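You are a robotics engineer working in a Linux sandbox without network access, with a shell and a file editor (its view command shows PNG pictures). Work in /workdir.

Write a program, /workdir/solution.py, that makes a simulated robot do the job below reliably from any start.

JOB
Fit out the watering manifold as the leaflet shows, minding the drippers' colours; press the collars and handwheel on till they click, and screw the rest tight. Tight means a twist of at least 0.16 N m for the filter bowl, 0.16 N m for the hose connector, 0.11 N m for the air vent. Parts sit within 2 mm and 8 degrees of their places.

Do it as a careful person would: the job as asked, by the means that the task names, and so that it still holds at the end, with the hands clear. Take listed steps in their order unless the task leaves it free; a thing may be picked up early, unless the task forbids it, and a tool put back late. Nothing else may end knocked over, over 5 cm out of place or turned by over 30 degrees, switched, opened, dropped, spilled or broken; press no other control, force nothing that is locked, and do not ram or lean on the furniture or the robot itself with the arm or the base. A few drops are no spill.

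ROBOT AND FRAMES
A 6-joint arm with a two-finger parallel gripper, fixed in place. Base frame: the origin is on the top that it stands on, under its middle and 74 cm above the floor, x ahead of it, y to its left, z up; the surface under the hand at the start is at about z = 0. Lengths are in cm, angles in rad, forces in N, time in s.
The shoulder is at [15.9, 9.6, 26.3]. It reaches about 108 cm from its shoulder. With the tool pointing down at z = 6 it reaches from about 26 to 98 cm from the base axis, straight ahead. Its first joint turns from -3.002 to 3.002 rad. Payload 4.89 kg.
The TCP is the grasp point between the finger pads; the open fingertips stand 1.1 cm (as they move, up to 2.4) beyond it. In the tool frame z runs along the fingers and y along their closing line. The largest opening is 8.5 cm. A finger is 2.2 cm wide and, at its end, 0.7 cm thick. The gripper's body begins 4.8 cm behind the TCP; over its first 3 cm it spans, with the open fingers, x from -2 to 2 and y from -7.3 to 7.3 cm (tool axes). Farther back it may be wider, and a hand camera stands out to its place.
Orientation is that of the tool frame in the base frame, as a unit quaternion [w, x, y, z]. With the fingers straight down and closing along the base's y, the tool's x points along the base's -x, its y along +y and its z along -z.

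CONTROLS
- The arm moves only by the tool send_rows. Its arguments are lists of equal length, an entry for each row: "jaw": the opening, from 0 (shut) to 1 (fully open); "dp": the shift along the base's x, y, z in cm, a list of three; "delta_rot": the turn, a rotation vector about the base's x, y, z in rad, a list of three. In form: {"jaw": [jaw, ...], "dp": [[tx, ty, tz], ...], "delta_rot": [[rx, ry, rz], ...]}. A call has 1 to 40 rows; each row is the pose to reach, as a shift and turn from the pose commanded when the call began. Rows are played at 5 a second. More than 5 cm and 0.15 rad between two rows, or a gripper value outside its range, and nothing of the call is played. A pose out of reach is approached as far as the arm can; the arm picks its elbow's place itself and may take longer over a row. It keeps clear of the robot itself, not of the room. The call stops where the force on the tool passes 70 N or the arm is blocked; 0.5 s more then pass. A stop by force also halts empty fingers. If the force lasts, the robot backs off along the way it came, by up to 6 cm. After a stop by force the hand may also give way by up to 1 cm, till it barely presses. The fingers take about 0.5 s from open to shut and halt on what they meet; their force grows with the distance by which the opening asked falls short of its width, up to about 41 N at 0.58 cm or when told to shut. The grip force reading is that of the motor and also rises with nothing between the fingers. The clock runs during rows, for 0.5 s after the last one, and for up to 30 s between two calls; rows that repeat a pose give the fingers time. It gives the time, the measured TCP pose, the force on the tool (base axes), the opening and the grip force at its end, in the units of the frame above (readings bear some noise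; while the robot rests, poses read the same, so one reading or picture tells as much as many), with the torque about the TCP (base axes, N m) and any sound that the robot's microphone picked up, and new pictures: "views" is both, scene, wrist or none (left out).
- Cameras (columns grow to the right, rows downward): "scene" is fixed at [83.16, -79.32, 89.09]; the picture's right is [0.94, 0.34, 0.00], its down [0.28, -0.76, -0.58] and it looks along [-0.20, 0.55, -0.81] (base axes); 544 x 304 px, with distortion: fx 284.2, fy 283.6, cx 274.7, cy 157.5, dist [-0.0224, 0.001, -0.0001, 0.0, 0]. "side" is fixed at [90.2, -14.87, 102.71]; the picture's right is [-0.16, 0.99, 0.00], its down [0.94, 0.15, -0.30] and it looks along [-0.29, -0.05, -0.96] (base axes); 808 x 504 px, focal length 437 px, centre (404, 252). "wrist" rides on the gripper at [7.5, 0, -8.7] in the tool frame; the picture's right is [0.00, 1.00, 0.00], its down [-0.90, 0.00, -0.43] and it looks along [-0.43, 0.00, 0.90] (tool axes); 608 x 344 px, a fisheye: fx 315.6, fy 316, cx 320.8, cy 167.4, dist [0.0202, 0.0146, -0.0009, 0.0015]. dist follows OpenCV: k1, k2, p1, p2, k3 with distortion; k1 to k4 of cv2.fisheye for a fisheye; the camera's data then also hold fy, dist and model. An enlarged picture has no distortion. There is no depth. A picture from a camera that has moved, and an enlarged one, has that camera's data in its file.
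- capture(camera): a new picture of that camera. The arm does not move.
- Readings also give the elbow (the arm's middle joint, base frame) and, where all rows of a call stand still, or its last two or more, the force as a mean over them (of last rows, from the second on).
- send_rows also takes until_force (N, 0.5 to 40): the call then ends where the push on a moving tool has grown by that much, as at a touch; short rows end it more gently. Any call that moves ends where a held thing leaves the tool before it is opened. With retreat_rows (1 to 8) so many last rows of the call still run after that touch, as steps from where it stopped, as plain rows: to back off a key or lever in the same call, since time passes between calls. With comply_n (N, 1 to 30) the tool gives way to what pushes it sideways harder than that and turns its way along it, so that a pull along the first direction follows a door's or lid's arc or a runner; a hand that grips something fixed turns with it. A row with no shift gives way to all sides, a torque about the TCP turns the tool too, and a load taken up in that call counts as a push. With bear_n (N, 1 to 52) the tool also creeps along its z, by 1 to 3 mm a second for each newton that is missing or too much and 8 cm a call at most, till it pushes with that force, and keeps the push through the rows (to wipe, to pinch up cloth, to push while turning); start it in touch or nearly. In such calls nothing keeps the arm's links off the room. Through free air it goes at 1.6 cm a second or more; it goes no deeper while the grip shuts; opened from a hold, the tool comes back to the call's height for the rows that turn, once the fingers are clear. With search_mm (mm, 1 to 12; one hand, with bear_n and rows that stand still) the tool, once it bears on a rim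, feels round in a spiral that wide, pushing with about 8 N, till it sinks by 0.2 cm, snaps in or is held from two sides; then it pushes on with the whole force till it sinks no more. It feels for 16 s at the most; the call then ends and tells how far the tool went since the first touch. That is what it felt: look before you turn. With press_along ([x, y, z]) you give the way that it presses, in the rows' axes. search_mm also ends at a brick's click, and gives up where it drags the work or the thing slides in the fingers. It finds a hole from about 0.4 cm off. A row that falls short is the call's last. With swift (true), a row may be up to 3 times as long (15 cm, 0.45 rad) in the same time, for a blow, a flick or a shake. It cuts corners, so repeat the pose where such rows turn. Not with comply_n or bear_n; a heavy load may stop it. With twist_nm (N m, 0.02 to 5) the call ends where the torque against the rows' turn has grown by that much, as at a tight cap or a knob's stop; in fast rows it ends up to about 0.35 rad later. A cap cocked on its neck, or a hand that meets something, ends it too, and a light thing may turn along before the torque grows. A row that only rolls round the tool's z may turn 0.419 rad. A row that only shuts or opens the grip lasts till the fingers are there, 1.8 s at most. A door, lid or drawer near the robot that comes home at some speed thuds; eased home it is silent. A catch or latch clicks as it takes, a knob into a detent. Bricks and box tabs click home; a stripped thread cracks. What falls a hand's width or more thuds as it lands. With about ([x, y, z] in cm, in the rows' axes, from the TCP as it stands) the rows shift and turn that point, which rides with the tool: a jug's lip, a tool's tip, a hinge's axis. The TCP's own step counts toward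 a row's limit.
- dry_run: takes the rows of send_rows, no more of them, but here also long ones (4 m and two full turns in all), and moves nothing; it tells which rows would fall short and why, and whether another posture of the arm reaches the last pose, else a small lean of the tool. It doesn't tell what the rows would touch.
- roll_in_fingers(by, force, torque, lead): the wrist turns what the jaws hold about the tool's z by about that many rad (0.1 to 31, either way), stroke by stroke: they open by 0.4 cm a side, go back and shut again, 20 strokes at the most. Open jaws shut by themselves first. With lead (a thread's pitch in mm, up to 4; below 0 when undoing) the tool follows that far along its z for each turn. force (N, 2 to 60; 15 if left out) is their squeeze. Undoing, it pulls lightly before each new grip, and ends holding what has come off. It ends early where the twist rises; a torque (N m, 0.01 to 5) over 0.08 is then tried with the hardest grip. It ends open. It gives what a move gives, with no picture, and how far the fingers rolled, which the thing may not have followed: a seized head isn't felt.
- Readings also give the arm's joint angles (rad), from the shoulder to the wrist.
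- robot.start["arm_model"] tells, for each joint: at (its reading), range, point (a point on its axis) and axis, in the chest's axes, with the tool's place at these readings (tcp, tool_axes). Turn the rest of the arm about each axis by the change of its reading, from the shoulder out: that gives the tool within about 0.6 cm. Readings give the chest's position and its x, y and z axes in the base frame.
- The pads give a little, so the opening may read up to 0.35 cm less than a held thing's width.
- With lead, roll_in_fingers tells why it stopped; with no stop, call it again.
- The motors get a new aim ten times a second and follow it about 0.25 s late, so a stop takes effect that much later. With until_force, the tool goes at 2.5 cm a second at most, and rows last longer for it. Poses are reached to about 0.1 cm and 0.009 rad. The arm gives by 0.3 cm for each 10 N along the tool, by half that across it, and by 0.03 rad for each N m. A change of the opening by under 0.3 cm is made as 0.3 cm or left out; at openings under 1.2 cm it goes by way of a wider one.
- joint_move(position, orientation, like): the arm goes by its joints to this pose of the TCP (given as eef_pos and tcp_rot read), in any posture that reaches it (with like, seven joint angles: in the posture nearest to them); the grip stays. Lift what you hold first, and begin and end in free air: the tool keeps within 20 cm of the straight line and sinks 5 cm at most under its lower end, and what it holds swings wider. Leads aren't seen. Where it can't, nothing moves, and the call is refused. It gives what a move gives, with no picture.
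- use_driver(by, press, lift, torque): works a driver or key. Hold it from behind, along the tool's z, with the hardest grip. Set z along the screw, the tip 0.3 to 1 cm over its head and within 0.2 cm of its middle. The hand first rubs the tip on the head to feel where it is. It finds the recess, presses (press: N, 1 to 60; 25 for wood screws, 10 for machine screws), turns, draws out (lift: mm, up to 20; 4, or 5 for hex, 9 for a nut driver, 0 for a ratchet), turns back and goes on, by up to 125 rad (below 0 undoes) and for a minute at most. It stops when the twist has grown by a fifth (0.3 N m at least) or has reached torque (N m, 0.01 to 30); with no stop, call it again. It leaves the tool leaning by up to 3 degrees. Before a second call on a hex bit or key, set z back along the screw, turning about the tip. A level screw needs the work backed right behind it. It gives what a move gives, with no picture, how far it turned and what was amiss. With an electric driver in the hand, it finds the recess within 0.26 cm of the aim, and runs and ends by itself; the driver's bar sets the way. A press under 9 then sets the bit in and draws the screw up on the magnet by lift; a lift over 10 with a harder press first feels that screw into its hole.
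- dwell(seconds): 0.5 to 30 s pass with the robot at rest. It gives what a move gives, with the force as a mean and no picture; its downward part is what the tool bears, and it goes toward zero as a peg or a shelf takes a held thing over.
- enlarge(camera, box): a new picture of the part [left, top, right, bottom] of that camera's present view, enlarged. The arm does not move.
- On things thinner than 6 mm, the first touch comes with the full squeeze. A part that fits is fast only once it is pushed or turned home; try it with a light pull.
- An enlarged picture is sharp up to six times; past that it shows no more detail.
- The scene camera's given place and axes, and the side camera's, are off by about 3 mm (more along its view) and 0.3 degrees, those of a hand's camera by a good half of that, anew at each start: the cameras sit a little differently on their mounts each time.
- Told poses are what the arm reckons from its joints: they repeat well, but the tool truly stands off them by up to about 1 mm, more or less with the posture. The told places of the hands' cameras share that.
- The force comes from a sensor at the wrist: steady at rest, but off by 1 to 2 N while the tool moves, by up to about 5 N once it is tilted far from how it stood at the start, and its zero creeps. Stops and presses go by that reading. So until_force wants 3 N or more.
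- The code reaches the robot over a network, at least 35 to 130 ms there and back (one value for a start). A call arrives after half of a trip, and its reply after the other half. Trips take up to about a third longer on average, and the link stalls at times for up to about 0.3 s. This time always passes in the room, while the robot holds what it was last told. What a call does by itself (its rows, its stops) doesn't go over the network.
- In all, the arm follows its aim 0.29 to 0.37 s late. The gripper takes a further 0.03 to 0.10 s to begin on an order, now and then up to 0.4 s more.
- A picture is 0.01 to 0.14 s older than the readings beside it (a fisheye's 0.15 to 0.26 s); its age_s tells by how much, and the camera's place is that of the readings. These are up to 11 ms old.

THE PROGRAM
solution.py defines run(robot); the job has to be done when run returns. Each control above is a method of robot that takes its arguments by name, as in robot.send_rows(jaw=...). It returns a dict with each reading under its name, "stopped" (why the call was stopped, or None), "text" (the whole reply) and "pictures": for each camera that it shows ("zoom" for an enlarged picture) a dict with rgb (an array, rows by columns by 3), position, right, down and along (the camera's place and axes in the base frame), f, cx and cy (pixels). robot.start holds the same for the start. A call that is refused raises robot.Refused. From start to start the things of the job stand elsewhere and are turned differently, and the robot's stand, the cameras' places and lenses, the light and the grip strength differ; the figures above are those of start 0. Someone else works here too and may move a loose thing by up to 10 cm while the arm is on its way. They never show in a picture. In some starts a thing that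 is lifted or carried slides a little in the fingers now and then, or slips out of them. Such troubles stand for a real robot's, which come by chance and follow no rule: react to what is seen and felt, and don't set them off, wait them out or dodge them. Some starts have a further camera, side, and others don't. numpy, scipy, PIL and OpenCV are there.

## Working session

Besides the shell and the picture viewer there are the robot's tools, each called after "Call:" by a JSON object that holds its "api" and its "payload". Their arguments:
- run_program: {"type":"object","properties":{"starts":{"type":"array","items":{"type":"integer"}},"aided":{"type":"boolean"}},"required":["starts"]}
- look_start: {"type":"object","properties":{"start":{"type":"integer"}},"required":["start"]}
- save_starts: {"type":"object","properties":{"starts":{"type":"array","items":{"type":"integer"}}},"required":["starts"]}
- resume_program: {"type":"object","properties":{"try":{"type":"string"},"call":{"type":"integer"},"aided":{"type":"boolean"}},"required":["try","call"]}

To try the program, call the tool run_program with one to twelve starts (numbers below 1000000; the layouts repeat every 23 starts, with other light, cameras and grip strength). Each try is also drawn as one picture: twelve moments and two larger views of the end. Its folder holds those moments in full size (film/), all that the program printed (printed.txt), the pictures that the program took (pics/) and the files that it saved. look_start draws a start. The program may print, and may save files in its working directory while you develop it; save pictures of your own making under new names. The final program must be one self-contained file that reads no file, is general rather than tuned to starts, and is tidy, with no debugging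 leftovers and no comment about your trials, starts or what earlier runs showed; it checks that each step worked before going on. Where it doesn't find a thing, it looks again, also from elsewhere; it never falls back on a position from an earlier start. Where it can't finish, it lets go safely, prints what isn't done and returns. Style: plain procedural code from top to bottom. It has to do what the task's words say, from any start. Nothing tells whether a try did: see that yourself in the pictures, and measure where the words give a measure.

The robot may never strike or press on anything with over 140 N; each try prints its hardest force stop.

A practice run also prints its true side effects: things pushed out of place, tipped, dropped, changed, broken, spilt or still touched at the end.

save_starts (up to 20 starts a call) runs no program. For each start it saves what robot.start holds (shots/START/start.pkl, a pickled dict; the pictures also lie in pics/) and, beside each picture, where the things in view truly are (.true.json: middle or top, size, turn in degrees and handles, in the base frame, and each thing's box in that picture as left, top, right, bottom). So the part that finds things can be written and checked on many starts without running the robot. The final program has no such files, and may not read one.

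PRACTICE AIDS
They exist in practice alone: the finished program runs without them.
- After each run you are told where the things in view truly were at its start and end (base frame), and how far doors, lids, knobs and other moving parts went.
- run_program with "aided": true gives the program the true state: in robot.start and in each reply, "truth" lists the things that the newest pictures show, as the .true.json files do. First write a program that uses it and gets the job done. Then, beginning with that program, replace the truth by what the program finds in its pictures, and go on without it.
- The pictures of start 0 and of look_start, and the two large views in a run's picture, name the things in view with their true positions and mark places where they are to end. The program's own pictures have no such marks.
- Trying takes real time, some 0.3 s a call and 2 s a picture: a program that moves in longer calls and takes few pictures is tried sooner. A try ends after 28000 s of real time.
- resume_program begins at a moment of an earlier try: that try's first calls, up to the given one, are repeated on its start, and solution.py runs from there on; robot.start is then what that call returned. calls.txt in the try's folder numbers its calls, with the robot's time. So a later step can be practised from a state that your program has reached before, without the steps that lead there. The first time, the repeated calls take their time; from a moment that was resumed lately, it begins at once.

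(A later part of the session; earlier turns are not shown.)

```bash
cd /workdir && cat src/d_arm.py
```

```text
# ---------------------------------------------------------------------------------------------
# The arm's kinematics and the room that it needs

def turns(axis, angles):
    cross, angles = np.cross(LEVEL, axis), np.asarray(angles, float)[..., None, None]
    return LEVEL + np.sin(angles) * cross + (1 - np.cos(angles)) * cross @ cross


def spun(rotations, vectors):
    return (rotations @ np.asarray(vectors, float)[..., None])[..., 0]


def hand_rotations(headings, tilts):
    """The hand pointing down with its camera looking along the heading, then tilted that way."""
    return turns(UP, headings) @ turns([0, -1, 0], tilts) @ np.diag([-1.0, 1, -1])


def heading_grid(tilts, count=24):
    """All pairs of these tilts and of evenly spread headings."""
    return (a.ravel() for a in np.meshgrid(np.linspace(-np.pi, np.pi, count, endpoint=False), tilts))


def link_poses(joints):
    """How each link has moved from its place at zero, and last the hand's pose."""
    rotation, origin, poses = LEVEL, np.zeros(3), []
    for k, (axis, point) in enumerate(zip(JOINT_AXES, JOINT_POINTS)):
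        step = turns(axis, joints[..., k])
        origin = origin + spun(rotation, point - step @ point)
        rotation = rotation @ step
        poses.append((rotation, origin))
    return poses + [(rotation @ TOOL_AT_ZERO[0], origin + rotation @ TOOL_AT_ZERO[1])]


def joints_for(rotations, points, wrist):
    """Joint angles for poses of the hand, NaN where out of reach. wrist is 1, or -1 for the flipped
    posture that reaches closer to the base."""
    centre = points - 24.2 * rotations[..., 2] - JOINT_POINTS[0]
    with np.errstate(invalid='ignore', divide='ignore'):
        base = np.arctan2(centre[..., 1], centre[..., 0]) - np.arcsin(13.4 / np.hypot(centre[..., 0], centre[..., 1]))
        centre, rotations = spun(turns(UP, -base), centre), turns(UP, -base) @ rotations
        swing = wrist * np.arccos(rotations[..., 1, 2])
        pitch = np.arctan2(-rotations[..., 0, 2], -rotations[..., 2, 2]) + np.pi * (wrist < 0)
        out, high = centre[..., 0] - 10 * np.cos(pitch), centre[..., 2] + 10 * np.sin(pitch)
        elbow = np.arccos((out ** 2 + high ** 2 - 42.5 ** 2 - 39.2 ** 2) / (2 * 42.5 * 39.2))
        shoulder = np.arctan2(out, high) - np.arctan2(39.2 * np.sin(elbow), 42.5 + 39.2 * np.cos(elbow))
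        rest = turns([1, 0, 0], swing) @ turns([0, -1, 0], pitch) @ rotations @ TOOL_AT_ZERO[0].T
        joints = np.stack([wrap(base), shoulder, elbow, shoulder + elbow - pitch, swing,
                           np.arctan2(rest[..., 0, 2], rest[..., 0, 0])], -1)
    within = ((joints > JOINT_LIMITS[0]) & (joints < JOINT_LIMITS[1])).all(-1, keepdims=True)
    return np.where(within, joints, np.nan)


def beads(start, end, radius, count):
    """A row of balls, each as x, y, z and radius."""
    return np.c_[np.linspace(start, end, count), np.full(count, radius)]


def hand_balls(gap):
    """Balls that enclose the fingers, the gripper's body and the camera, in the tool frame."""
    inner, tip = gap / 2, tip_length(gap)
    finger = [beads((-1.1, inner + y, tip - z), (1.1, inner + y, tip - z), 0, 3)
              for y, z in ((0, 0), (.7, 0), (.75, 2), (0, 3.8))]
    finger += [beads((0, inner + .65, tip - 1.6), (0, inner + .9, tip - 3.4), .75, 2),
               beads((-.7, inner + 2.1, tip - 5), (.7, inner + 2.1, tip - 5), 1.3, 2),
               beads((0, 4.6 + gap / 9, -8.2), (0, 2, -7), 2.3, 2)]
    finger = np.vstack(finger)
    return np.vstack([finger, finger * [1, -1, 1, 1], beads((0, 0, -11), (0, 0, -19), 4.6, 3),
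                      beads((-4.3, -1, -10.5), (-4.3, 1, -10.5), 2.3, 2), beads((7.9, 0, -10.4), (5, 0, -12), 3, 2)])


def part_balls(shape, pose):
    height, radius = height_of(shape), radius_of(shape)
    ends = to_world(pose, [(0, 0, min(radius, height) / 2), (0, 0, height - min(radius, height) / 2)])
    return beads(*ends, 1.12 * radius, 3)


def block(pose, low, high, radius=0.0):
    """An obstacle: a box in this frame, widened in x and y by a radius."""
    low, high = np.array(low, float), np.array(high, float)
    return pose[0], to_world(pose, (low + high) / 2), (high - low) / 2, radius


def pillar(pose, radius, height):
    return block(pose, (0, 0, 0), (0, 0, height), radius)


def envelope(shape):
    """A few cylinders, as radius and height, that together enclose a solid."""
    steps = []
    for r, z in SHAPES[shape][0][::-1]:
        if steps and r < steps[-1][0] + 0.22:
            steps[-1][0] = max(steps[-1][0], r)
        else:
            steps.append([r, z])
    return steps


def distances(points, blocks):
    """How far each point is from the nearest of these obstacles."""
    nearest = np.full(points.shape[:-1], np.inf)
    for rotation, middle, half, radius in blocks:
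        out = np.abs((points - middle) @ rotation) - half
        side = np.linalg.norm(np.maximum(out[..., :2], 0), axis=-1) + np.minimum(out[..., :2].max(-1), 0) - radius
        nearest = np.minimum(nearest, np.where((side > 0) & (out[..., 2] > 0), np.hypot(side, out[..., 2]),
                                               np.maximum(side, out[..., 2])))
    return nearest


def large_obstacles(job):
    """The robot's own stand and the leaflet, each with some room to spare."""
    base = standing((0, 0))
    blocks = [block(base, (-12, -21.5, 7), (15.5, 13.5, 11.2), 0.5), pillar(standing((0, -2)), 11.5, 8),
              pillar(standing((6, 0)), 8.5, 34), pillar(standing((-8.5, -16.7)), 3.5, 120)]
    if job.leaflet is not None:
        sheet = compose(job.leaflet, (turn([-LEAFLET[2], 0, 0]), LEAFLET[3] * UP))
        blocks.append(block(sheet, (-LEAFLET[0], 0, -1), (LEAFLET[0], 18, LEAFLET[1] + 0.5), 0.8))
    return blocks


def obstacles(job, but=None):
    """Everything that is known to stand on the table, but for one loose part."""
    blocks = large_obstacles(job) + [pillar(standing(xy), RACK[2], RACK[1]) for xy in job.rack]
    solids = [(part.shape, part.pose) for part in job.loose if part is not but]
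    blocks += [pillar(pose, radius_of(shape), height_of(shape)) for shape, pose in solids]
    if job.manifold is not None:
        blocks.append(block(job.manifold, (-BOARD[0], -BOARD[1], 0), BOARD))
        for low, high in (((-11.8, -3.4), (11.8, -3.4)), ((-11.8, 4), (11.8, 4)), ((10.5, -3.4), (10.5, 4))):
            blocks.append(block(job.manifold, low + (0,), high + (3.4,), 1.3))
        for shape, pose in manifold_model(job.fitted).solids:
            blocks += [pillar(compose(job.manifold, pose), *step) for step in envelope(shape)]
    return blocks


def clearance(joints, balls, blocks):
    """The least distance from the arm and the hand's balls to the obstacles and to the upper arm."""
    links = link_poses(joints)

    def placed(link, group):
        return group[:, :3] @ np.swapaxes(links[link][0], -1, -2) + links[link][1][..., None, :]
    groups = [(6, balls), (2, beads((6, 1, 68.8), (6, 15.8, 68.8), 6, 4)), (2, beads((6, .7, 74), (6, .7, 104), 5, 6)),
              (3, beads((6, -1.3, 108), (6, 12.7, 108), 5, 4)), (4, beads((5, 13.4, 108), (17, 13.4, 108), 5, 3)),
              (4, beads((16, 11.4, 108), (16, 15.4, 108), 5, 2))]
    points = np.concatenate([placed(*group) for group in groups], -2)
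    radii = np.concatenate([group[:, 3] for _, group in groups])
    room = np.minimum(distances(points, blocks), points[..., 2]) - radii
    upper = np.vstack([beads((6, 13.8, 26.3), (6, 13.8, 68.8), 7.2, 9), beads((6, 4, 26.3), (6, 15.8, 26.3), 7.8, 3)])
    apart = np.linalg.norm(points[..., None, :] - placed(1, upper)[..., None, :, :], axis=-1) - upper[:, 3]
    inner = np.arange(len(radii)) < len(balls)
    return np.minimum(room.min(-1), (apart.min(-1) - radii)[..., inner].min(-1))


def carried_balls(job):
    balls = hand_balls(job.gap)
    return balls if job.held is None else np.vstack([balls, part_balls(job.held.shape, job.held.pose)])


def ranked(job, rotations, stops, costs, balls, blocks, margin, wrists=(1, -1)):
    """The best of many ways to hold the hand: each is a rotation and a few points that it must reach.
    Gives the index of each and its joint angles at the first point."""
    options = []
    for wrist in wrists:
        joints = joints_for(np.repeat(rotations[:, None], stops.shape[1], 1), stops, wrist)
        index = np.flatnonzero(np.isfinite(joints).all((1, 2)) & np.isfinite(costs))
        room = clearance(joints[index], balls, blocks).min(1)
        first = joints[index, 0]
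        total = (costs[index] + 0.12 * np.abs(first - job.joints).sum(1) + 2.5 * (wrist * job.joints[4] < 0)
                 + 1.5 * np.maximum(margin + 0.8 - room, 0))
        options += [(c, k, q) for c, k, q, r in zip(total, index, first, room) if r > margin]
    return [option[1:] for option in sorted(options, key=lambda option: option[0])]


def between(start, end, step=0.06):
    return np.linspace(start, end, 2 + int(np.abs(end - start).max() / step))


def rise(joints, height):
    """The joint angles along a straight lift of the hand."""
    rotation, point = link_poses(joints)[-1]
    lifts = np.linspace(0, height, 1 + int(np.ceil(height / 1.5)))
    path = joints_for(np.tile(rotation, (len(lifts), 1, 1)), point + lifts[:, None] * UP, np.sign(joints[4]))
    path[0] = joints
    return path


def stations(joints, heights, radii):
    """Joint angles with the hand upright above the table, with the base turned about as in joints."""
    found = []
    for swivel in (0, -0.4, 0.4, -0.9, 0.9):
        for height in heights:
            for radius in radii:
                point = JOINT_POINTS[0] * [1, 1, 0] + yawed(joints[0] + swivel) @ [radius, 13.4, height]
                station = joints_for(hand_rotations(joints[0] + swivel + np.pi / 2, 0), point, np.sign(joints[4]))
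                found.append(np.r_[station[:5], joints[5]])
    return [station for station in found if np.isfinite(station).all()]


def route(start, goal, balls, blocks):
    """A free path of joint angles: up, across and down again, by way of a station if need be."""
    def ends(joints):
        least = min(clearance(joints, balls, blocks) - 0.15, 1.0)
        paths = [rise(joints, height) for height in (0, 2, 4, 7, 10, 14, 19, 25)]
        paths = [path for path in paths if np.isfinite(path).all()]
        rooms = [clearance(path, balls, blocks) for path in paths]
        return [(path, room[-1]) for path, room in zip(paths, rooms) if room.min() > least]

    def free(a, b, margin):
        return clearance(between(a, b, 0.03), balls, blocks).min() > margin
    ups, downs = ends(start), ends(goal)
    for margin in (2.0, 0.6):
        tops, feet = ([path for path, room in paths if room > margin] for paths in (ups, downs))
        for up, down in sorted(((a, b) for a in tops for b in feet), key=lambda p: len(p[0]) + len(p[1])):
            if free(up[-1], down[-1], margin):
                return np.vstack([up, between(up[-1], down[-1]), down[::-1]])
        for via in [s for q in (start, goal, (start + goal) / 2) for s in stations(q, (22, 36), (32, 48))]:
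            up = next((path for path in tops if free(path[-1], via, margin)), None)
            down = up is not None and next((path for path in feet if free(via, path[-1], margin)), False)
            if down is not False:
                return np.vstack([up, between(up[-1], via), between(via, down[-1]), down[::-1]])
    return None


# ---------------------------------------------------------------------------------------------
# Moving

def note(job, reply):
    """Keep the readings of a reply."""
    quaternion = unit(np.array(reply['tcp_rot'], float))
    cross = np.cross(LEVEL, quaternion[1:])
    job.hand = (LEVEL + 2 * quaternion[0] * cross + 2 * cross @ cross, np.array(reply['eef_pos'], float))
    job.joints = np.delete(reply['joint angles'], 2)
    job.gap = reply['finger_gap']
    job.force = np.array(reply.get('mean force') or reply['wrist_force'], float)
    return reply


def send(job, shifts, rotations=None, **options):
    """Play rows of shifts and turns from the present pose, with the opening last asked."""
    rotations = np.zeros((len(shifts), 3)) if rotations is None else rotations
    return note(job, job.robot.send_rows(jaw=[job.opening / FULL_OPENING] * len(shifts),
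                                         dp=np.asarray(shifts, float).tolist(),
                                         delta_rot=np.asarray(rotations, float).tolist(), **options))


def shift(job, by, step=2.0, rest=1, **options):
    """Move the hand in a straight line, by at most step in each row, and rest there for some rows."""
    count = max(1, int(np.ceil(np.linalg.norm(by) / step)))
    return send(job, np.minimum(np.arange(1, count + rest + 1) / count, 1)[:, None] * by, **options)


def set_opening(job, opening):
    job.opening = min(opening, FULL_OPENING)
    return shift(job, np.zeros(3), rest=2)


def settle(job, pose, tolerance=0.03):
    """Bring the hand to a pose that is close by, and correct it until it is there."""
    for _ in range(5):
        by, rotation = pose[1] - job.hand[1], turn_vector(pose[0] @ job.hand[0].T)
        if np.linalg.norm(by) < tolerance and np.linalg.norm(rotation) < 0.2 * tolerance:
            return
        count = int(max(np.linalg.norm(by) / 2, np.linalg.norm(rotation) / 0.1)) + 1
        shares = np.minimum(np.arange(1, count + 2) / count, 1)[:, None]
        if send(job, shares * by, shares * rotation)['stopped']:
            break
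    if np.linalg.norm(pose[1] - job.hand[1]) > tolerance + 0.2:
        raise Setback('the hand does not get to its place')


def rows_along(path):
    """The hand's poses along a path of joint angles, as far apart as a row may be."""
    rotations, points = link_poses(np.vstack([between(a, b, 0.008) for a, b in zip(path, path[1:])]))[-1]
    cosines = (np.einsum('nij,nij->n', rotations[1:], rotations[:-1]) - 1) / 2
    lengths = np.maximum(np.linalg.norm(np.diff(points, axis=0), axis=1) / 3.6, np.arccos(np.minimum(cosines, 1)) / 0.125)
    covered = np.r_[0, np.cumsum(lengths)]
    marks = np.linspace(0, covered[-1], 2 + int(covered[-1]))[1:]
    return [(rotations[k], points[k]) for k in np.searchsorted(covered, marks - 1e-9)]


def turns_from_hand(job, poses):
    """The turns from the hand's present pose to these poses, as rotation vectors without jumps."""
    vectors = [np.zeros(3)]
    for rotation, _ in poses:
        vector = turn_vector(rotation @ job.hand[0].T)
        vectors.append(min(vector, vector - 2 * np.pi * unit(vector), key=lambda v: np.linalg.norm(v - vectors[-1])))
    return np.array(vectors[1:])


def in_reach(job, poses):
    """Whether the robot itself finds that it can pass through these poses."""
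    poses = [poses[k] for k in np.unique(np.linspace(0, len(poses) - 1, 40).round().astype(int))]
    try:
        reply = job.robot.dry_run(jaw=[job.opening / FULL_OPENING] * len(poses),
                                  dp=[(point - job.hand[1]).tolist() for _, point in poses],
                                  delta_rot=turns_from_hand(job, poses).tolist())
    except job.robot.Refused as refusal:
        print('dry refused', refusal)  #dbg
        return False
    if 'fall short' in reply['text']: print('dry', job.joints, poses[-1][1], len(poses), reply['text'][-330:])  #dbg
    return 'fall short' not in reply['text']


def check_hold(job):
    if job.held is not None and job.gap < 0.4 * GRIPS[job.held.shape][2]:
        part, job.held = job.held, None
        job.lost.append((part.kind, job.hand[1].copy()))
        raise Setback(f'the {part.kind} has left the fingers')


def follow(job, poses):
    poses = poses + poses[-1:]
    while poses:
        rotations = turns_from_hand(job, poses[:40])
        count = np.argmax(np.r_[np.linalg.norm(rotations, axis=1) > 2.8, True])
        reply = send(job, [point - job.hand[1] for _, point in poses[:count]], rotations[:count])
        check_hold(job)
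        if reply['stopped'] or np.linalg.norm(job.hand[1] - poses[count - 1][1]) > 1.2:
            raise Setback(f"the arm has stopped on its way: {reply['stopped']}")
        poses = poses[count:]


def travel(job, goal, onward=()):
    """Go to these joint angles along a free path, if there is one and if the poses that are to follow
    are in reach too. Tells whether the arm went."""
    if goal[4] * job.joints[4] < 0:
        flip_wrist(job)
    path = route(job.joints, goal, carried_balls(job), obstacles(job))
    if path is None or not in_reach(job, rows_along(path) + list(onward)):
        return False
    follow(job, rows_along(path))
    return True


def flip_wrist(job):
    """Change between the two postures of the wrist, high above the table."""
    balls, blocks, wrist = carried_balls(job), obstacles(job), np.sign(job.joints[4])
    for start in stations(job.joints * [1, 1, 1, 1, 1, 0], (25, 22), (30, 36)):
        rotation, point = link_poses(start)[-1]
        end = np.r_[joints_for(hand_rotations(start[0] + np.pi / 2, 0), point, -wrist)[:5], 0]
        shares = np.linspace(0, 1, 41)[:, None]
        path = start + shares * (end - start) - 0.25 * np.sin(np.pi * shares) * [0, 1, 0, 0, 0, 0]
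        if not np.isfinite(end).all() or clearance(path, balls, blocks).min() < 2 or not travel(job, start):
            continue
        for joints in path[[12, 20, 28, 40]]:
            rotation, point = link_poses(joints)[-1]
            half = turn_vector(rotation) / 2
            quaternion = np.r_[np.cos(np.linalg.norm(half)), np.sin(np.linalg.norm(half)) * unit(half)]
            note(job, job.robot.joint_move(position=point.tolist(), orientation=quaternion.tolist(),
                                           like=np.insert(joints, 2, 0).tolist()))
            check_hold(job)
        if job.joints[4] * wrist < 0:
            return
    raise Setback('the wrist cannot change its posture')


def go_best(job, rotations, stops, costs, balls, blocks, margin, wrists=(1, -1)):
    """Travel to the first point of the best way that proves feasible, and give its index."""
    for index, joints in ranked(job, rotations, stops, costs, balls, blocks, margin, wrists)[:25]:
        if travel(job, joints, [(rotations[index], point) for point in stops[index, 1:]]):
            return index
    raise Setback('there is no free way for the hand')


# ---------------------------------------------------------------------------------------------
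# Looking

def look(job):
    """A new view of the hand's camera."""
    reply = job.robot.capture(camera='wrist')
    view = make_view(reply['pictures']['wrist'], job.hand, job.gap)
    remount(view, job.mount)
    return view


def look_closely(job, view, point, radius):
    """An enlarged view of what lies within a radius of this point."""
    half = np.clip(radius * pixels_per_cm(view, point), 50, 165)
    middle = np.clip(project(view, point), half, np.array(view.size) - half)
    reply = job.robot.enlarge(camera='wrist', box=np.r_[middle - half, middle + half].astype(int).tolist())
    close = make_view(reply['pictures']['zoom'], job.hand, job.gap)
    remount(close, job.mount)
    return close


def look_at(job, point, distance, heading=None, wrists=(1, -1)):
    """Take the camera to where it sees this point from that far, along the heading if it can."""
    headings, tilts = heading_grid((0, 0.25, -0.25, 0.5, -0.5))
    rotations = hand_rotations(headings, tilts)
    eyes = point - distance * rotations @ unit(np.array([-0.36, 0, 1]))
    costs = 2.5 * np.abs(tilts) + (0 if heading is None else 1.5 * np.abs(wrap(headings - heading)))
    sight = np.linspace(eyes, np.tile(point, (len(eyes), 1)), 20)[:-2]
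    costs += 5 * (distances(sight, large_obstacles(job)).min(0) < 0.5)
    go_best(job, rotations, (eyes - rotations @ CAMERA_AT)[:, None], costs, carried_balls(job), obstacles(job), 2, wrists)
    return look(job)
```

```bash
cd /workdir && cat src/b_vision.py src/c_parts.py
```

```text
# ---------------------------------------------------------------------------------------------
# Geometry

def turn(vector):
    return cv2.Rodrigues(np.asarray(vector, float))[0]


def turn_vector(rotation):
    return cv2.Rodrigues(rotation)[0].ravel()


def yawed(angle):
    return turn([0, 0, angle])


def unit(vectors):
    return vectors / (np.linalg.norm(vectors, axis=-1, keepdims=True) + 1e-12)


def wrap(angle):
    return (angle + np.pi) % (2 * np.pi) - np.pi


def to_world(pose, points):
    return np.asarray(points, float) @ pose[0].T + pose[1]


def to_local(pose, points):
    return (np.asarray(points, float) - pose[1]) @ pose[0]


def compose(outer, inner):
    return outer[0] @ inner[0], to_world(outer, inner[1])


def relative(outer, pose):
    return outer[0].T @ pose[0], to_local(outer, pose[1])


def standing(xy, z=0.0, yaw=0.0):
    return yawed(yaw), np.array([xy[0], xy[1], z], float)


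def lean_of(pose):
    """The angle between a pose's z axis and the vertical."""
    return np.arccos(np.clip(pose[0][2, 2], -1, 1))


def height_of(shape):
    return SHAPES[shape][0][-1][1]


def radius_of(shape):
    return max(r for r, _ in SHAPES[shape][0])


def tip_length(gap):
    """How far the fingertips stand beyond the TCP at this opening."""
    return np.sqrt(32.5 - (gap / 2 - 0.6) ** 2) - 3.28


def leaflet_points(across, up):
    """Points of the leaflet's face, in the frame under the middle of its lower edge."""
    across, up = np.broadcast_arrays(np.asarray(across, float), np.asarray(up, float))
    return np.stack([across, up * np.sin(LEAFLET[2]), LEAFLET[3] + up * np.cos(LEAFLET[2])], -1)


# ---------------------------------------------------------------------------------------------
# Pictures

def make_view(picture, hand=None, gap=None):
    """A picture with its camera; hand and gap are given where the camera rides on the hand."""
    axes = np.array([picture['right'], picture['down'], picture['along']], float).T
    left, _, right = np.linalg.svd(axes)
    tone = cv2.GaussianBlur(100 * np.log(picture['rgb'].astype(np.float32) + 25), (0, 0), 0.7)
    dx, dy = (cv2.Sobel(tone, -1, a, b, scale=0.125) for a, b in ((1, 0), (0, 1)))
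    return Record(pose=(left @ right, np.array(picture['position'], float)), rgb=picture['rgb'], tone=tone,
                  slopes=np.dstack([(dx * dx).sum(2), (dx * dy).sum(2), (dy * dy).sum(2)]),
                  focal=np.array([picture['f'], picture.get('fy', picture['f'])]),
                  centre=np.array([picture['cx'], picture['cy']]) - 0.5,
                  dist=np.array(picture.get('dist', np.zeros(5)), float),
                  fisheye=picture.get('model') == 'fisheye', hand=hand, gap=gap, size=picture['rgb'].shape[1::-1])


def project(view, points):
    local = to_local(view.pose, points)
    flat = local[..., :2] / np.maximum(local[..., 2:], 1e-3)
    r, k = np.linalg.norm(flat, axis=-1, keepdims=True) + 1e-12, view.dist
    if view.fisheye:
        a = np.arctan(r)
        flat = flat / r * a * (1 + a ** 2 * (k[0] + a ** 2 * (k[1] + a ** 2 * (k[2] + a ** 2 * k[3]))))
    else:
        r = np.minimum(r, 1.5)
        flat = flat * (1 + r ** 2 * (k[0] + r ** 2 * k[1]))
    return np.clip(flat * view.focal + view.centre, -3000, 3000)


def rays(view, pixels):
    flat = ((np.asarray(pixels, float) - view.centre) / view.focal).reshape(-1, 1, 2)
    undistort = cv2.fisheye.undistortPoints if view.fisheye else cv2.undistortPoints
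    flat = undistort(flat, np.eye(3), view.dist).reshape(-1, 2)
    return unit(np.c_[flat, np.ones(len(flat))] @ view.pose[0].T)


def on_plane(view, pixels, z):
    """Where the rays through these pixels come down to the height z."""
    along = rays(view, pixels)
    return view.pose[1] + along * ((z - view.pose[1][2]) / np.minimum(along[:, 2:], -0.05))


def pixels_per_cm(view, point):
    return view.focal[0] / np.linalg.norm(point - view.pose[1])


def sample(image, pixels):
    """The image's values at a two-dimensional array of pixels."""
    return cv2.remap(image, pixels.astype(np.float32), None, cv2.INTER_LINEAR, borderMode=cv2.BORDER_REPLICATE)


def behind_box(eye, points, low, high):
    """Which points have the box low..high between them and the eye."""
    way = points - eye
    way = np.where(np.abs(way) < 1e-9, 1e-9, way)
    a, b = (np.array(low) - eye) / way, (np.array(high) - eye) / way
    enter, leave = np.minimum(a, b).max(-1), np.maximum(a, b).min(-1)
    return (enter < leave) & (enter < 1) & (leave > 0)


def in_sight(view, points):
    """Which points are inside the picture and not behind the fingers."""
    pixels = project(view, points)
    seen = ((pixels > 3) & (pixels < np.array(view.size) - 4)).all(-1)
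    if view.hand is not None:
        eye, local = to_local(view.hand, view.pose[1]), to_local(view.hand, points)
        inner, tip = view.gap / 2, tip_length(view.gap)
        for mirror in ([1, 1, 1], [1, -1, 1]):
            for low, high in (((-1.1, inner - .03, tip - 4), (1.1, inner + .75, tip)),
                              ((-.8, inner + .5, tip - 4), (.8, inner + 1.45, tip - .6)),
                              ((-2, inner - .1, -9), (2, inner + 3.2, tip - 3.9))):
                seen &= ~behind_box(eye * mirror, local * mirror, low, high)
    return seen


# ---------------------------------------------------------------------------------------------
# Outlines and fitting them

def outline(shape, eye):
    """Points and tangents on a solid's rims and flanks, for an eye given in its own frame."""
    outside, bore = SHAPES[shape]
    points, tangents = [], []
    for r, z in np.array(outside + bore)[RIMS[shape]]:
        a = np.linspace(0, 2 * np.pi, int(10 + 22 * r), endpoint=False)
        points.append(np.c_[r * np.cos(a), r * np.sin(a), np.full(len(a), z)])
        tangents.append(np.c_[-np.sin(a), np.cos(a), 0 * a])
    for (r0, z0), (r1, z1) in zip(outside, outside[1:]):
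        if z1 - z0 < 0.35:
            continue
        graze = (r0 + (eye[2] - z0) * (r1 - r0) / (z1 - z0)) / (np.hypot(eye[0], eye[1]) + 1e-6)
        for side in (1, -1) if abs(graze) < 0.9 else ():
            a = np.arctan2(eye[1], eye[0]) + side * np.arccos(graze)
            ends = np.array([[r * np.cos(a), r * np.sin(a), z] for r, z in ((r0, z0), (r1, z1))])
            line, along = line_points(*ends, 0.3)
            points.append(line)
            tangents.append(along)
    return np.vstack(points), np.vstack(tangents)


def line_points(start, end, step):
    count = max(1, int(np.linalg.norm(end - start) / step))
    points = start + (np.arange(count)[:, None] + 0.5) / count * (end - start)
    return points, np.tile(unit(end - start), (count, 1))


def polygon_points(corners, step):
    corners = np.array(corners, float)
    sides = [line_points(a, b, step) for a, b in zip(corners, np.roll(corners, -1, 0))]
    return np.vstack([s[0] for s in sides]), np.vstack([s[1] for s in sides])


def behind_solid(shape, eye, points):
    """Which points a solid hides from the eye; all are given in the solid's frame."""
    outside, bore = (np.array(p, float).reshape(-1, 2) for p in SHAPES[shape])
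    way = unit(eye - points)
    middle = np.array([0, 0, outside[[0, -1], 1].mean()])
    bulk = np.linalg.norm(outside - [0, middle[2]], axis=1).max()
    ahead = ((middle - points) * way).sum(1)
    near = (np.linalg.norm(points + way * ahead[:, None] - middle, axis=1) < bulk) & (ahead > -bulk)
    first = np.maximum(ahead[near] - bulk, 0.05)
    steps = first[:, None] + (ahead[near] + bulk - first)[:, None] * np.linspace(0, 1, 40) ** 1.5
    path = points[near, None] + way[near, None] * steps[..., None]
    r, z = np.hypot(path[..., 0], path[..., 1]), path[..., 2]
    inside = r < np.interp(z, outside[:, 1] + 1e-6 * np.arange(len(outside)), outside[:, 0], 0, 0) - 0.01
    if len(bore):
        inside &= r > np.interp(z, bore[:, 1] + 1e-6 * np.arange(len(bore)), bore[:, 0]) + 0.01
    near[near] = inside.any(1)
    return near


def visible_edges(view, pose, model):
    """The points and tangents of a model's edges that this view shows, in the base frame.

    A model has solids and screens, as (shape, pose in the model), and may have straight lines.
    Screens only hide what lies behind them."""
    eye = to_local(pose, view.pose[1])
    pieces = [model.lines] if model.lines else []
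    for shape, place in model.solids:
        points, tangents = outline(shape, to_local(place, eye))
        pieces.append((to_world(place, points), tangents @ place[0].T))
    points, tangents = (np.vstack(column) for column in zip(*pieces))
    seen = in_sight(view, to_world(pose, points))
    for shape, place in model.solids + model.screens:
        seen[seen] = ~behind_solid(shape, to_local(place, eye), to_local(place, points[seen]))
    return to_world(pose, points[seen]), tangents[seen] @ pose[0].T


def make_model(solids=(), screens=(), lines=None):
    return Record(solids=list(solids), screens=list(screens), lines=lines)


def picture_normals(view, points, tangents):
    pixels = project(view, points)
    along = unit(project(view, points + 0.01 * tangents) - pixels)
    return pixels, along, along[:, ::-1] * [-1, 1]


def edge_strength(view, pixels, normals):
    """How clearly the picture has an edge across these normals, from -1 to 1."""
    xx, xy, yy = np.moveaxis(sample(view.slopes, pixels), -1, 0)
    across = np.maximum(xx * normals[:, 0] ** 2 + 2 * xy * normals.prod(1) + yy * normals[:, 1] ** 2, 0)
    across, along = np.sqrt(across), np.sqrt(np.maximum(xx + yy - across, 0))
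    return (across - along) / (across + along + 9)


def edge_offsets(view, points, tangents, reach):
    """For each outline point: how many pixels off the picture's edge is, how clear that edge is,
    and how a shift of the point moves it across the edge."""
    pixels, along, normals = picture_normals(view, points, tangents)
    steps = np.arange(-reach - 1, reach + 1.01, 0.5)
    across = pixels[:, None] + normals[:, None] * steps[:, None]
    tone = sum(sample(view.tone, across + k * along[:, None]) for k in (-1, 0, 1)) / 3
    slope = np.linalg.norm(tone[:, 2:] - tone[:, :-2], axis=2)
    before, here, after, steps = slope[:, :-2], slope[:, 1:-1], slope[:, 2:], steps[2:-2]
    merit = np.sqrt(here) * (here >= after) * (here > before) * np.exp(-0.5 * (steps / (0.6 * reach)) ** 2)
    best = np.arange(len(points)), merit.argmax(1)
    bend = np.minimum(before[best] - 2 * here[best] + after[best], -1e-6)
    offsets = steps[best[1]] + np.clip(0.25 * (before[best] - after[best]) / bend, -0.5, 0.5)
    clarity = np.clip((here[best] - 2) / 8, 0, 1) * (merit[best] > 0)
    gains = np.stack([((project(view, points + 0.01 * e) - pixels) * normals).sum(1) / 0.01 for e in LEVEL], 1)
    return offsets, clarity, gains


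def nudged(pose, step, pivot=(0, 0, 0)):
    """The pose after a shift and a turn about a pivot, all given in its own frame."""
    rotation = turn(step[3:])
    return compose(pose, (rotation, step[:3] + pivot - rotation @ pivot))


def slide(view, pose, model, spans, pivot=(0, 0, 0)):
    """The pose on a grid of shifts and turns (spans, in its own frame) that lies best on edges."""
    points, tangents = visible_edges(view, pose, model)
    if len(points) < 8:
        return pose
    keep = slice(None, None, 1 + len(points) // 250)
    normals = picture_normals(view, points[keep], tangents[keep])[2]
    arms = to_local(pose, points[keep]) - pivot
    pitch = 1.6 / pixels_per_cm(view, points.mean(0))
    pitches = [pitch] * 3 + [pitch / np.linalg.norm(arms, axis=1).mean()] * 3
    axes = [np.linspace(-s, s, 2 * min(int(np.ceil(s / p)), 12) + 1) for s, p in zip(spans, pitches)]
    steps = np.stack(np.meshgrid(*axes), -1).reshape(-1, 6)
    moved = arms + pivot + steps[:, None, :3] + np.cross(steps[:, None, 3:], arms)
    score = edge_strength(view, project(view, to_world(pose, moved)), normals).mean(1)
    return nudged(pose, steps[score.argmax()], pivot)


def fit(view, pose, model, slack, reaches=(3, 2, 1.5, 1.5), pivot=(0, 0, 0)):
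    """Fit a model's pose to the picture's edges; slack is how free each shift and turn is.

    Gives the pose and the share of the visible outline that then lies on an edge."""
    stiffness, total = np.diag(1 / np.maximum(slack, 1e-5) ** 2), np.zeros(6)
    for reach in reaches:
        points, tangents = visible_edges(view, pose, model)
        if len(points) < 15:
            return pose, 0.0
        offsets, clarity, gains = edge_offsets(view, points, tangents, reach)
        gains = gains @ pose[0]
        gains = np.c_[gains, np.cross(to_local(pose, points) - pivot, gains)]
        step = np.zeros(6)
        for _ in range(3):
            weights = clarity / (1 + ((offsets - gains @ step) / (0.35 * reach)) ** 2)
            step = np.linalg.solve(gains.T @ (gains * weights[:, None]) + stiffness,
                                   gains.T @ (weights * offsets) - stiffness @ total)
        pose, total = nudged(pose, step, pivot), total + step
    pixels, _, normals = picture_normals(view, points, tangents)
    crisp = edge_strength(view, (pixels + normals * offsets[:, None])[None], normals)[0] > 0.12
    return pose, float(np.mean(crisp * np.exp(-0.5 * ((offsets - gains @ step) / 0.7) ** 2)))


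def remount(view, mount):
    """Correct a view of the hand's camera for how that camera really sits on the hand."""
    rotation, origin = view.hand
    view.pose = (turn(rotation @ mount[3:]) @ view.pose[0], view.pose[1] + rotation @ mount[:3])


def calibrate(views, pose, model):
    """Fit the manifold's pose and the mounting error of the hand's camera to several views at once."""
    stiffness = np.diag(1 / np.array([1, 1, 1e-4, 1e-4, 1e-4, .1, .15, .15, .25, .003, .003, .003]) ** 2)
    total = np.zeros(12)
    for reach in (5, 4, 3, 2, 1.5, 1.5, 1.5):
        rows = []
        for view in views:
            points, tangents = visible_edges(view, pose, model)
            offsets, clarity, gains = edge_offsets(view, points, tangents, reach)
            rows.append(np.c_[gains @ pose[0], np.cross(points - pose[1], gains) @ pose[0], -gains @ view.hand[0],
                              -np.cross(points - view.pose[1], gains) @ view.hand[0], offsets, clarity])
        rows = np.vstack(rows)
        gains, offsets, clarity, step = rows[:, :12], rows[:, 12], rows[:, 13], np.zeros(12)
        for _ in range(4):
            weights = 0.3 * clarity / (1 + ((offsets - gains @ step) / (0.35 * reach)) ** 2)
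            step = np.linalg.solve(gains.T @ (gains * weights[:, None]) + stiffness,
                                   gains.T @ (weights * offsets) - stiffness @ total)
        pose, total = nudged(pose, step[:6]), total + step
        for view in views:
            remount(view, step[6:])
    return pose, total[6:]


# ---------------------------------------------------------------------------------------------
# Finding the manifold and the leaflet

def tones(view):
    """Brightness and warmth (red against blue) of each pixel."""
    tone = view.tone / 100
    return tone.mean(2), tone[..., 0] - tone[..., 2]


def sweep(view, image, points, xs, ys, yaws):
    """The image's mean over a group of points, for each place and yaw of the thing that has them.
    xs and ys are in steps of 1 cm. Points that are out of sight count as the image's mean."""
    points = np.array(points, float)
    pad = int(np.linalg.norm(points[:, :2], axis=1).max()) + 2
    grid = np.stack(np.meshgrid(np.arange(xs[0] - pad, xs[-1] + pad + 1, 0.5),
                                np.arange(ys[0] - pad, ys[-1] + pad + 1, 0.5), indexing='ij'), -1)
    total = np.zeros((len(yaws), len(xs), len(ys)), np.float32)
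    for z in np.unique(points[:, 2]):
        plane = np.dstack([grid, np.full(grid.shape[:2], z)])
        layer = np.where(in_sight(view, plane), sample(image, project(view, plane)), image.mean())
        for k, yaw in enumerate(yaws):
            for i, j in np.rint(2 * ((points[points[:, 2] == z] @ yawed(yaw).T)[:, :2] + pad)).astype(int):
                total[k] += layer[i:i + 2 * len(xs):2, j:j + 2 * len(ys):2]
    return total / len(points)


def best_places(score, xs, ys, yaws, count):
    """The poses at the highest separate peaks of a sweep's score."""
    for _ in range(count):
        k, i, j = np.unravel_index(score.argmax(), score.shape)
        yield standing((xs[i], ys[j]), yaw=yaws[k])
        score[np.abs(wrap(yaws - yaws[k])) < 0.4, max(i - 4, 0):i + 5, max(j - 4, 0):j + 5] = -np.inf


def manifold_model(fitted=(), with_board=False):
    """The manifold's edges, with the parts fitted so far as (shape, pose on the manifold)."""
    x, y, z = BOARD
    lines = polygon_points([(-x, -y, z), (x, -y, z), (x, y, z), (-x, y, z)], 0.4) if with_board else None
    return make_model([(shape, standing(at)) for shape, at in FITTINGS] + list(fitted), lines=lines)


def spot_manifold(view, middle, span, fitted=()):
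    """Search a square of the table for the manifold: a pale board with dark pipes on wood."""
    xs, ys = (np.arange(-span, span + 1.0) + round(m) for m in middle[:2])
    yaws = np.radians(np.arange(-180, 180, 5))
    bright, warm = tones(view)
    wood = wood_tone(view) / 100
    brass = np.clip(warm - (wood[0] - wood[2]), 0, 0.6)
    grey = np.clip(1 - warm / (wood[0] - wood[2]), 0, 0.8) - brass
    along = np.arange(-12, 12.1, 2)
    board = [(x, y, 1.1) for x in along for y in (-6.4, 0.3) if y < 0 or x < 9]
    pipes = [(x, y, 3.3) for x in along[1:-1] for y in (-3.4, 4.0) if y < 0 or abs(x - VALVE[0]) > 2]
    pipes += [(10.5, y, 3.3) for y in (-1.5, 0.3, 2)]
    around = polygon_points([(-15.3, -9.2, 0), (15.3, -9.2, 0), (15.3, 9.2, 0), (-15.3, 9.2, 0)], 3)[0]

    def mean(image, points):
        return sweep(view, image, points, xs, ys, yaws)
    score = (mean(grey, board + pipes) - mean(grey, around) + 0.4 * mean(brass, [VALVE + (4.0,)])
             + 0.6 * np.clip(mean(bright, board) - mean(bright, pipes), -0.5, 0.5))
    found = [fit_manifold(view, pose, fitted) for pose in best_places(score, xs, ys, yaws, 3)]
    return max(found, key=lambda f: f[1])


def fit_manifold(view, pose, fitted=()):
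    """Fit the manifold from a pose that may be about a centimetre off."""
    model = manifold_model(fitted, with_board=True)
    pose = slide(view, pose, model, (1.0, 1.0, 0, 0, 0, 0.06))
    return fit(view, pose, model, (1, 1, 0, 0, 0, 0.1))


def spot_leaflet(view, manifold):
    """Search behind the manifold for the leaflet: a white sheet with two dark drawings at its foot."""
    middle = to_world(manifold, (0, 20, 0))
    xs, ys = (np.arange(-22, 23.0) + round(m) for m in middle[:2])
    yaws = np.arctan2(manifold[0][1, 0], manifold[0][0, 0]) + np.radians(np.arange(-50, 51, 2.5))
    bright, warm = tones(view)
    wood = wood_tone(view) / 100
    white = np.clip(1 - warm / (wood[0] - wood[2]), 0, 0.7) + np.clip(bright - wood.mean(), -0.6, 0.3)
    rungs, columns = np.array([0.7, 5, 10, 15, 20]), np.arange(-20, 21, 4)
    sheet = np.vstack([leaflet_points(columns, 0.7), leaflet_points(columns, 20)]
                      + [leaflet_points(x, rungs) for x in (-20.2, 20.2)])
    dark = np.vstack([leaflet_points(x, (2.5, 5)) for x in (9, 12, 15, 18)] + [leaflet_points((-3, 0, 2), 4)])
    beside = np.vstack([leaflet_points(x, rungs) for x in (-22.5, 22.5)] + [[(x, -1.5, 0) for x in columns]])

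    def mean(points):
        return sweep(view, white, points, xs, ys, yaws)
    half, length = LEAFLET[:2]
    model = make_model(lines=polygon_points(leaflet_points((-half, half, half, -half), (0, 0, length, length)), 0.7))
    found = []
    for pose in best_places(mean(sheet) - 0.6 * mean(beside) - 0.4 * mean(dark), xs, ys, yaws, 2):
        pose = slide(view, pose, model, (1.5, 1.5, 0, 0, 0, 0.05))
        found.append(fit(view, pose, model, (1, 1, 0.02, 0.003, 0, 0.1)))
    return max(found, key=lambda f: f[1])


def wood_tone(view):
    """The tone of the table's wood in this picture: the commonest light brown."""
    tone = view.tone[::3, ::3].reshape(-1, 3)
    warmth, redness, bright = tone[:, 0] - tone[:, 2], tone[:, 0] - tone[:, 1], tone.mean(1)
    brown = (warmth > 8) & (warmth < 60) & (redness > 0.15 * warmth) & (redness < 0.8 * warmth) & (bright > 450)
    if brown.sum() < 200:
        return np.array([525.0, 516.0, 503.0])
    brown &= bright >= np.percentile(bright[brown], 30)
    return np.median(tone[brown], 0)



# ---------------------------------------------------------------------------------------------
# Finding the parts

def ramp(values, zero, one):
    return np.clip((values - zero) / (one - zero), 0, 1)


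def likeness(view, kind, wood):
    """How much each pixel has the colour of this kind of part, from 0 to 1."""
    hue, spread, strength, darkest, brightest = KINDS[kind][2]
    tone = view.tone - wood.astype(np.float32)
    red, yellow, bright = tone[..., 0] - tone[..., 1], tone[..., 1] - tone[..., 2], tone.mean(2)
    lit = ramp(bright, darkest - 12, darkest + 4) * ramp(bright, brightest + 14, brightest - 8)
    if strength == 0:
        return lit * ramp(red + yellow, 8, 0) * ramp(np.hypot(red, yellow), 34, 24)
    off = np.abs(wrap(np.arctan2(yellow, red) - np.radians(hue))) / np.radians(spread)
    chroma = np.hypot(red, yellow) / strength
    return (lit * ramp(off, 1.1, 0.6) * ramp(chroma, 0.35, 0.9) * ramp(chroma, 5, 3.5)).astype(np.float32)


def skin(shape):
    """Points spread over the outside of a solid."""
    profile = np.array(SHAPES[shape][0], float)
    heights = np.linspace(RACK[1] - RACK[0] + 0.1 if shape == 'dripper' else 0.02, height_of(shape) - 0.02, 9)
    radii = np.interp(heights, profile[:, 1] + 1e-6 * np.arange(len(profile)), profile[:, 0])
    a = np.linspace(0, 2 * np.pi, 16, endpoint=False)
    return np.stack([np.outer(radii, np.cos(a)), np.outer(radii, np.sin(a)), np.outer(heights, a ** 0)], -1).reshape(-1, 3)


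def coverage(view, image, shape, pose):
    """How well the image's bright patch matches the silhouette of a solid, from -1 to 1."""
    points = skin(shape)
    seen = in_sight(view, to_world(pose, points))
    if seen.mean() < 0.6:
        return 0.0
    inner = points * [0.86, 0.86, 0.9] + 0.05 * height_of(shape) * UP
    inside = sample(image, project(view, to_world(pose, inner[seen]))[None]).mean()
    hull = cv2.convexHull(project(view, to_world(pose, points)).astype(np.float32))[:, 0]
    rim, along = polygon_points(hull, 1.5)
    rim = rim + along[:, ::-1] * [1, -1] * (1.5 + 0.3 * pixels_per_cm(view, pose[1]))
    return float(inside - sample(image, rim[None]).mean())


def hollowness(view, shape, pose):
    """How much darker the middle of a solid's top is than its rim, from 0 to 1."""
    a = np.linspace(0, 2 * np.pi, 12, endpoint=False)
    ring = np.c_[np.cos(a), np.sin(a), 0 * a]
    middle, rim = (sample(view.tone, project(view, to_world(pose, r * ring + height_of(shape) * UP))[None]).mean()
                   for r in (0.3, 0.95))
    return ramp(rim - middle, 10, 35)


def patches(view, image, middle, span, z, radius):
    """The places at height z, within a square, where the image has a bright patch of that radius."""
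    steps = np.arange(-span, span, 0.25)
    plane = np.stack(np.meshgrid(steps + middle[0], steps + middle[1], [z]), -1)[:, :, 0]
    flat = sample(image, project(view, plane))
    blobs = cv2.GaussianBlur(flat, (0, 0), 2.8 * radius) - cv2.GaussianBlur(flat, (0, 0), 7 * radius)
    peaks = (blobs == cv2.dilate(blobs, np.ones((9, 9)))) & (blobs > 0.1)
    places = plane[peaks][np.argsort(-blobs[peaks])]
    return places[in_sight(view, places)]


def spot(view, kind, middle, span, hidden, wood):
    """The parts of one kind that a view shows within a square of the table."""
    shape = KINDS[kind][0]
    image, height = likeness(view, kind, wood), height_of(shape)
    floor = RACK[0] if shape == 'dripper' else 0
    places = patches(view, image, middle, span, floor + 0.6 * height, radius_of(shape))
    places = places[distances(np.linspace(places, np.tile(view.pose[1], (len(places), 1)), 60), hidden).min(0) > 0]
    found, model = [], make_model([(shape, standing((0, 0)))])
    for place in places[:20]:
        pose = standing(place, floor)
        if coverage(view, image, shape, pose) < 0.15:
            continue
        pose = slide(view, pose, model, (0.5, 0.5, 0, 0, 0, 0))
        pose, crispness = fit(view, pose, model, (0.3, 0.3, 0, 0, 0, 0), (2, 1.5))
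        merit = coverage(view, image, shape, pose) + crispness
        if kind in ('air vent', 'filter screen'):
            merit -= 0.4 * abs(hollowness(view, shape, pose) - (kind == 'filter screen'))
        found.append(Record(kind=kind, shape=shape, pose=pose, merit=merit,
                            distance=np.linalg.norm(pose[1] - view.pose[1])))
    return [part for part in found if part.merit > 1.08]
```

```bash
cd /workdir && ls runs/017_start11 runs/017_start11/pics && cat mont.py && cat dev.py && cat t6.py
```

```text
runs/017_start11:
calls.txt
film
film.png
pics
printed.txt
solution.py

runs/017_start11/pics:
000_scene.json
000_scene.png
000_side.json
000_side.png
000_wrist.json
000_wrist.png
003_wrist.json
003_wrist.png
007_wrist.json
007_wrist.png
010_wrist.json
010_wrist.png
014_wrist.json
014_wrist.png
017_wrist.json
017_wrist.png
021_wrist.json
021_wrist.png
024_wrist.json
024_wrist.png
029_wrist.json
029_wrist.png
038_wrist.json
038_wrist.png
039_zoom.json
039_zoom.png
049_wrist.json
049_wrist.png
050_zoom.json
050_zoom.png
056_wrist.json
056_wrist.png
065_wrist.json
065_wrist.png
066_zoom.json
066_zoom.png
085_wrist.json
085_wrist.png
086_zoom.json
086_zoom.png
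090_wrist.json
090_wrist.png
099_wrist.json
099_wrist.png
100_zoom.json
100_zoom.png
115_wrist.json
115_wrist.png
116_zoom.json
116_zoom.png
120_wrist.json
120_wrist.png
128_wrist.json
128_wrist.png
129_zoom.json
129_zoom.png
144_wrist.json
144_wrist.png
145_zoom.json
145_zoom.png
150_wrist.json
150_wrist.png
157_wrist.json
157_wrist.png
158_zoom.json
158_zoom.png
174_wrist.json
174_wrist.png
175_zoom.json
175_zoom.png
180_wrist.json
180_wrist.png
188_wrist.json
188_wrist.png
189_zoom.json
189_zoom.png
199_wrist.json
199_wrist.png
200_zoom.json
200_zoom.png
204_wrist.json
204_wrist.png
210_wrist.json
210_wrist.png
211_zoom.json
211_zoom.png
221_wrist.json
221_wrist.png
222_zoom.json
222_zoom.png
226_wrist.json
226_wrist.png
233_wrist.json
233_wrist.png
234_zoom.json
234_zoom.png
248_wrist.json
248_wrist.png
249_zoom.json
249_zoom.png
import sys,cv2,numpy as np
out=sys.argv[1];cols=int(sys.argv[2]);sc=float(sys.argv[3]);fs=sys.argv[4:]
ims=[cv2.imread(f) for f in fs]
h=max(i.shape[0] for i in ims);w=max(i.shape[1] for i in ims)
L=[]
for f,i in zip(fs,ims):
    c=np.zeros((h,w,3),np.uint8);c[:i.shape[0],:i.shape[1]]=i
    c=cv2.resize(c,None,fx=sc,fy=sc,interpolation=cv2.INTER_CUBIC if sc>1 else cv2.INTER_AREA)
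    cv2.putText(c,f.split('/')[-1][:-4],(3,14),0,0.45,(0,255,255),1);L.append(c)
while len(L)%cols:L.append(L[0]*0)
cv2.imwrite(out,np.vstack([np.hstack(L[i:i+cols]) for i in range(0,len(L),cols)]))
import glob,json,pickle,time,os,sys
import numpy as np,cv2
np.set_printoptions(precision=3,suppress=True,linewidth=200)
exec(''.join(open(f).read() for f in sorted(glob.glob('/workdir/src/[a-y]_*.py'))))
import cam as _cam
load=_cam.load
things,start=_cam.things,_cam.start
CT=np.array([[0,1,0],[-.9022,0,-.4313],[-.4313,0,.9022]])
def wview(f,gap=8.5):
    c=_cam.load(f);W=np.array([c['right'],c['down'],c['along']]).T;R=W@CT
    return make_view(c,(R,c['position']-R@CAMERA_AT),gap)
def draw(im,view,pose,model,col=(255,0,255),k=1):
    for p in project(view,visible_edges(view,pose,model)[0]): cv2.circle(im,(int((p[0]+.5)*k*8-4),int((p[1]+.5)*k*8-4)),5,col,-1,cv2.LINE_AA,3)
def tile(ims,cols,out='/workdir/pics/m.png',size=None):
    if size: ims=[cv2.resize(i,size,interpolation=cv2.INTER_AREA) for i in ims]
    ims=list(ims)
    while len(ims)%cols: ims.append(ims[0]*0)
    cv2.imwrite(out,np.vstack([np.hstack(ims[i:i+cols]) for i in range(0,len(ims),cols)]))
def yaw_of(p): return np.degrees(np.arctan2(p[0][1,0],p[0][0,0]))
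from dev import *
import re
def runviews(d):
    return [wview(f) for f in sorted(glob.glob(d+'/pics/*wrist.png'))]
def balanced(view):
    tone=view.tone-wood_tone(view)+100*np.log(np.array([175,160,138])+25)
    return cv2.cvtColor((np.clip(np.exp(tone/100)-25,1,400)).astype(np.float32),cv2.COLOR_RGB2HSV)
if __name__=='__main__':
  ims=[]
  for d in sorted(glob.glob('runs/01[34]_*')):
    s=int(d.split('start')[1])%23
    V=runviews(d)
    print(d,[wood_tone(v).round().astype(int).tolist() for v in V[1::2]])
    for v in (V[6],V[-1]):
        tone=v.tone-wood_tone(v)+100*np.log(np.array([175,160,138])+25)
        ims.append(np.clip(np.exp(tone/100)-25,0,255).astype(np.uint8)[:,:,::-1])
  tile(ims[4:],4,size=(456,258))
```

```bash
cd /workdir && P=runs/017_start11/pics; python3 mont.py pics/m.png 4 0.6 $P/039_zoom.png $P/050_zoom.png $P/066_zoom.png $P/086_zoom.png $P/100_zoom.png $P/116_zoom.png $P/129_zoom.png $P/145_zoom.png $P/158_zoom.png $P/175_zoom.png $P/189_zoom.png $P/200_zoom.png $P/211_zoom.png $P/222_zoom.png $P/234_zoom.png $P/249_zoom.png; python3 -c "
import cv2;print(cv2.imread('/workdir/pics/m.png').shape)"
```

```text
(1460, 1460, 3)
```

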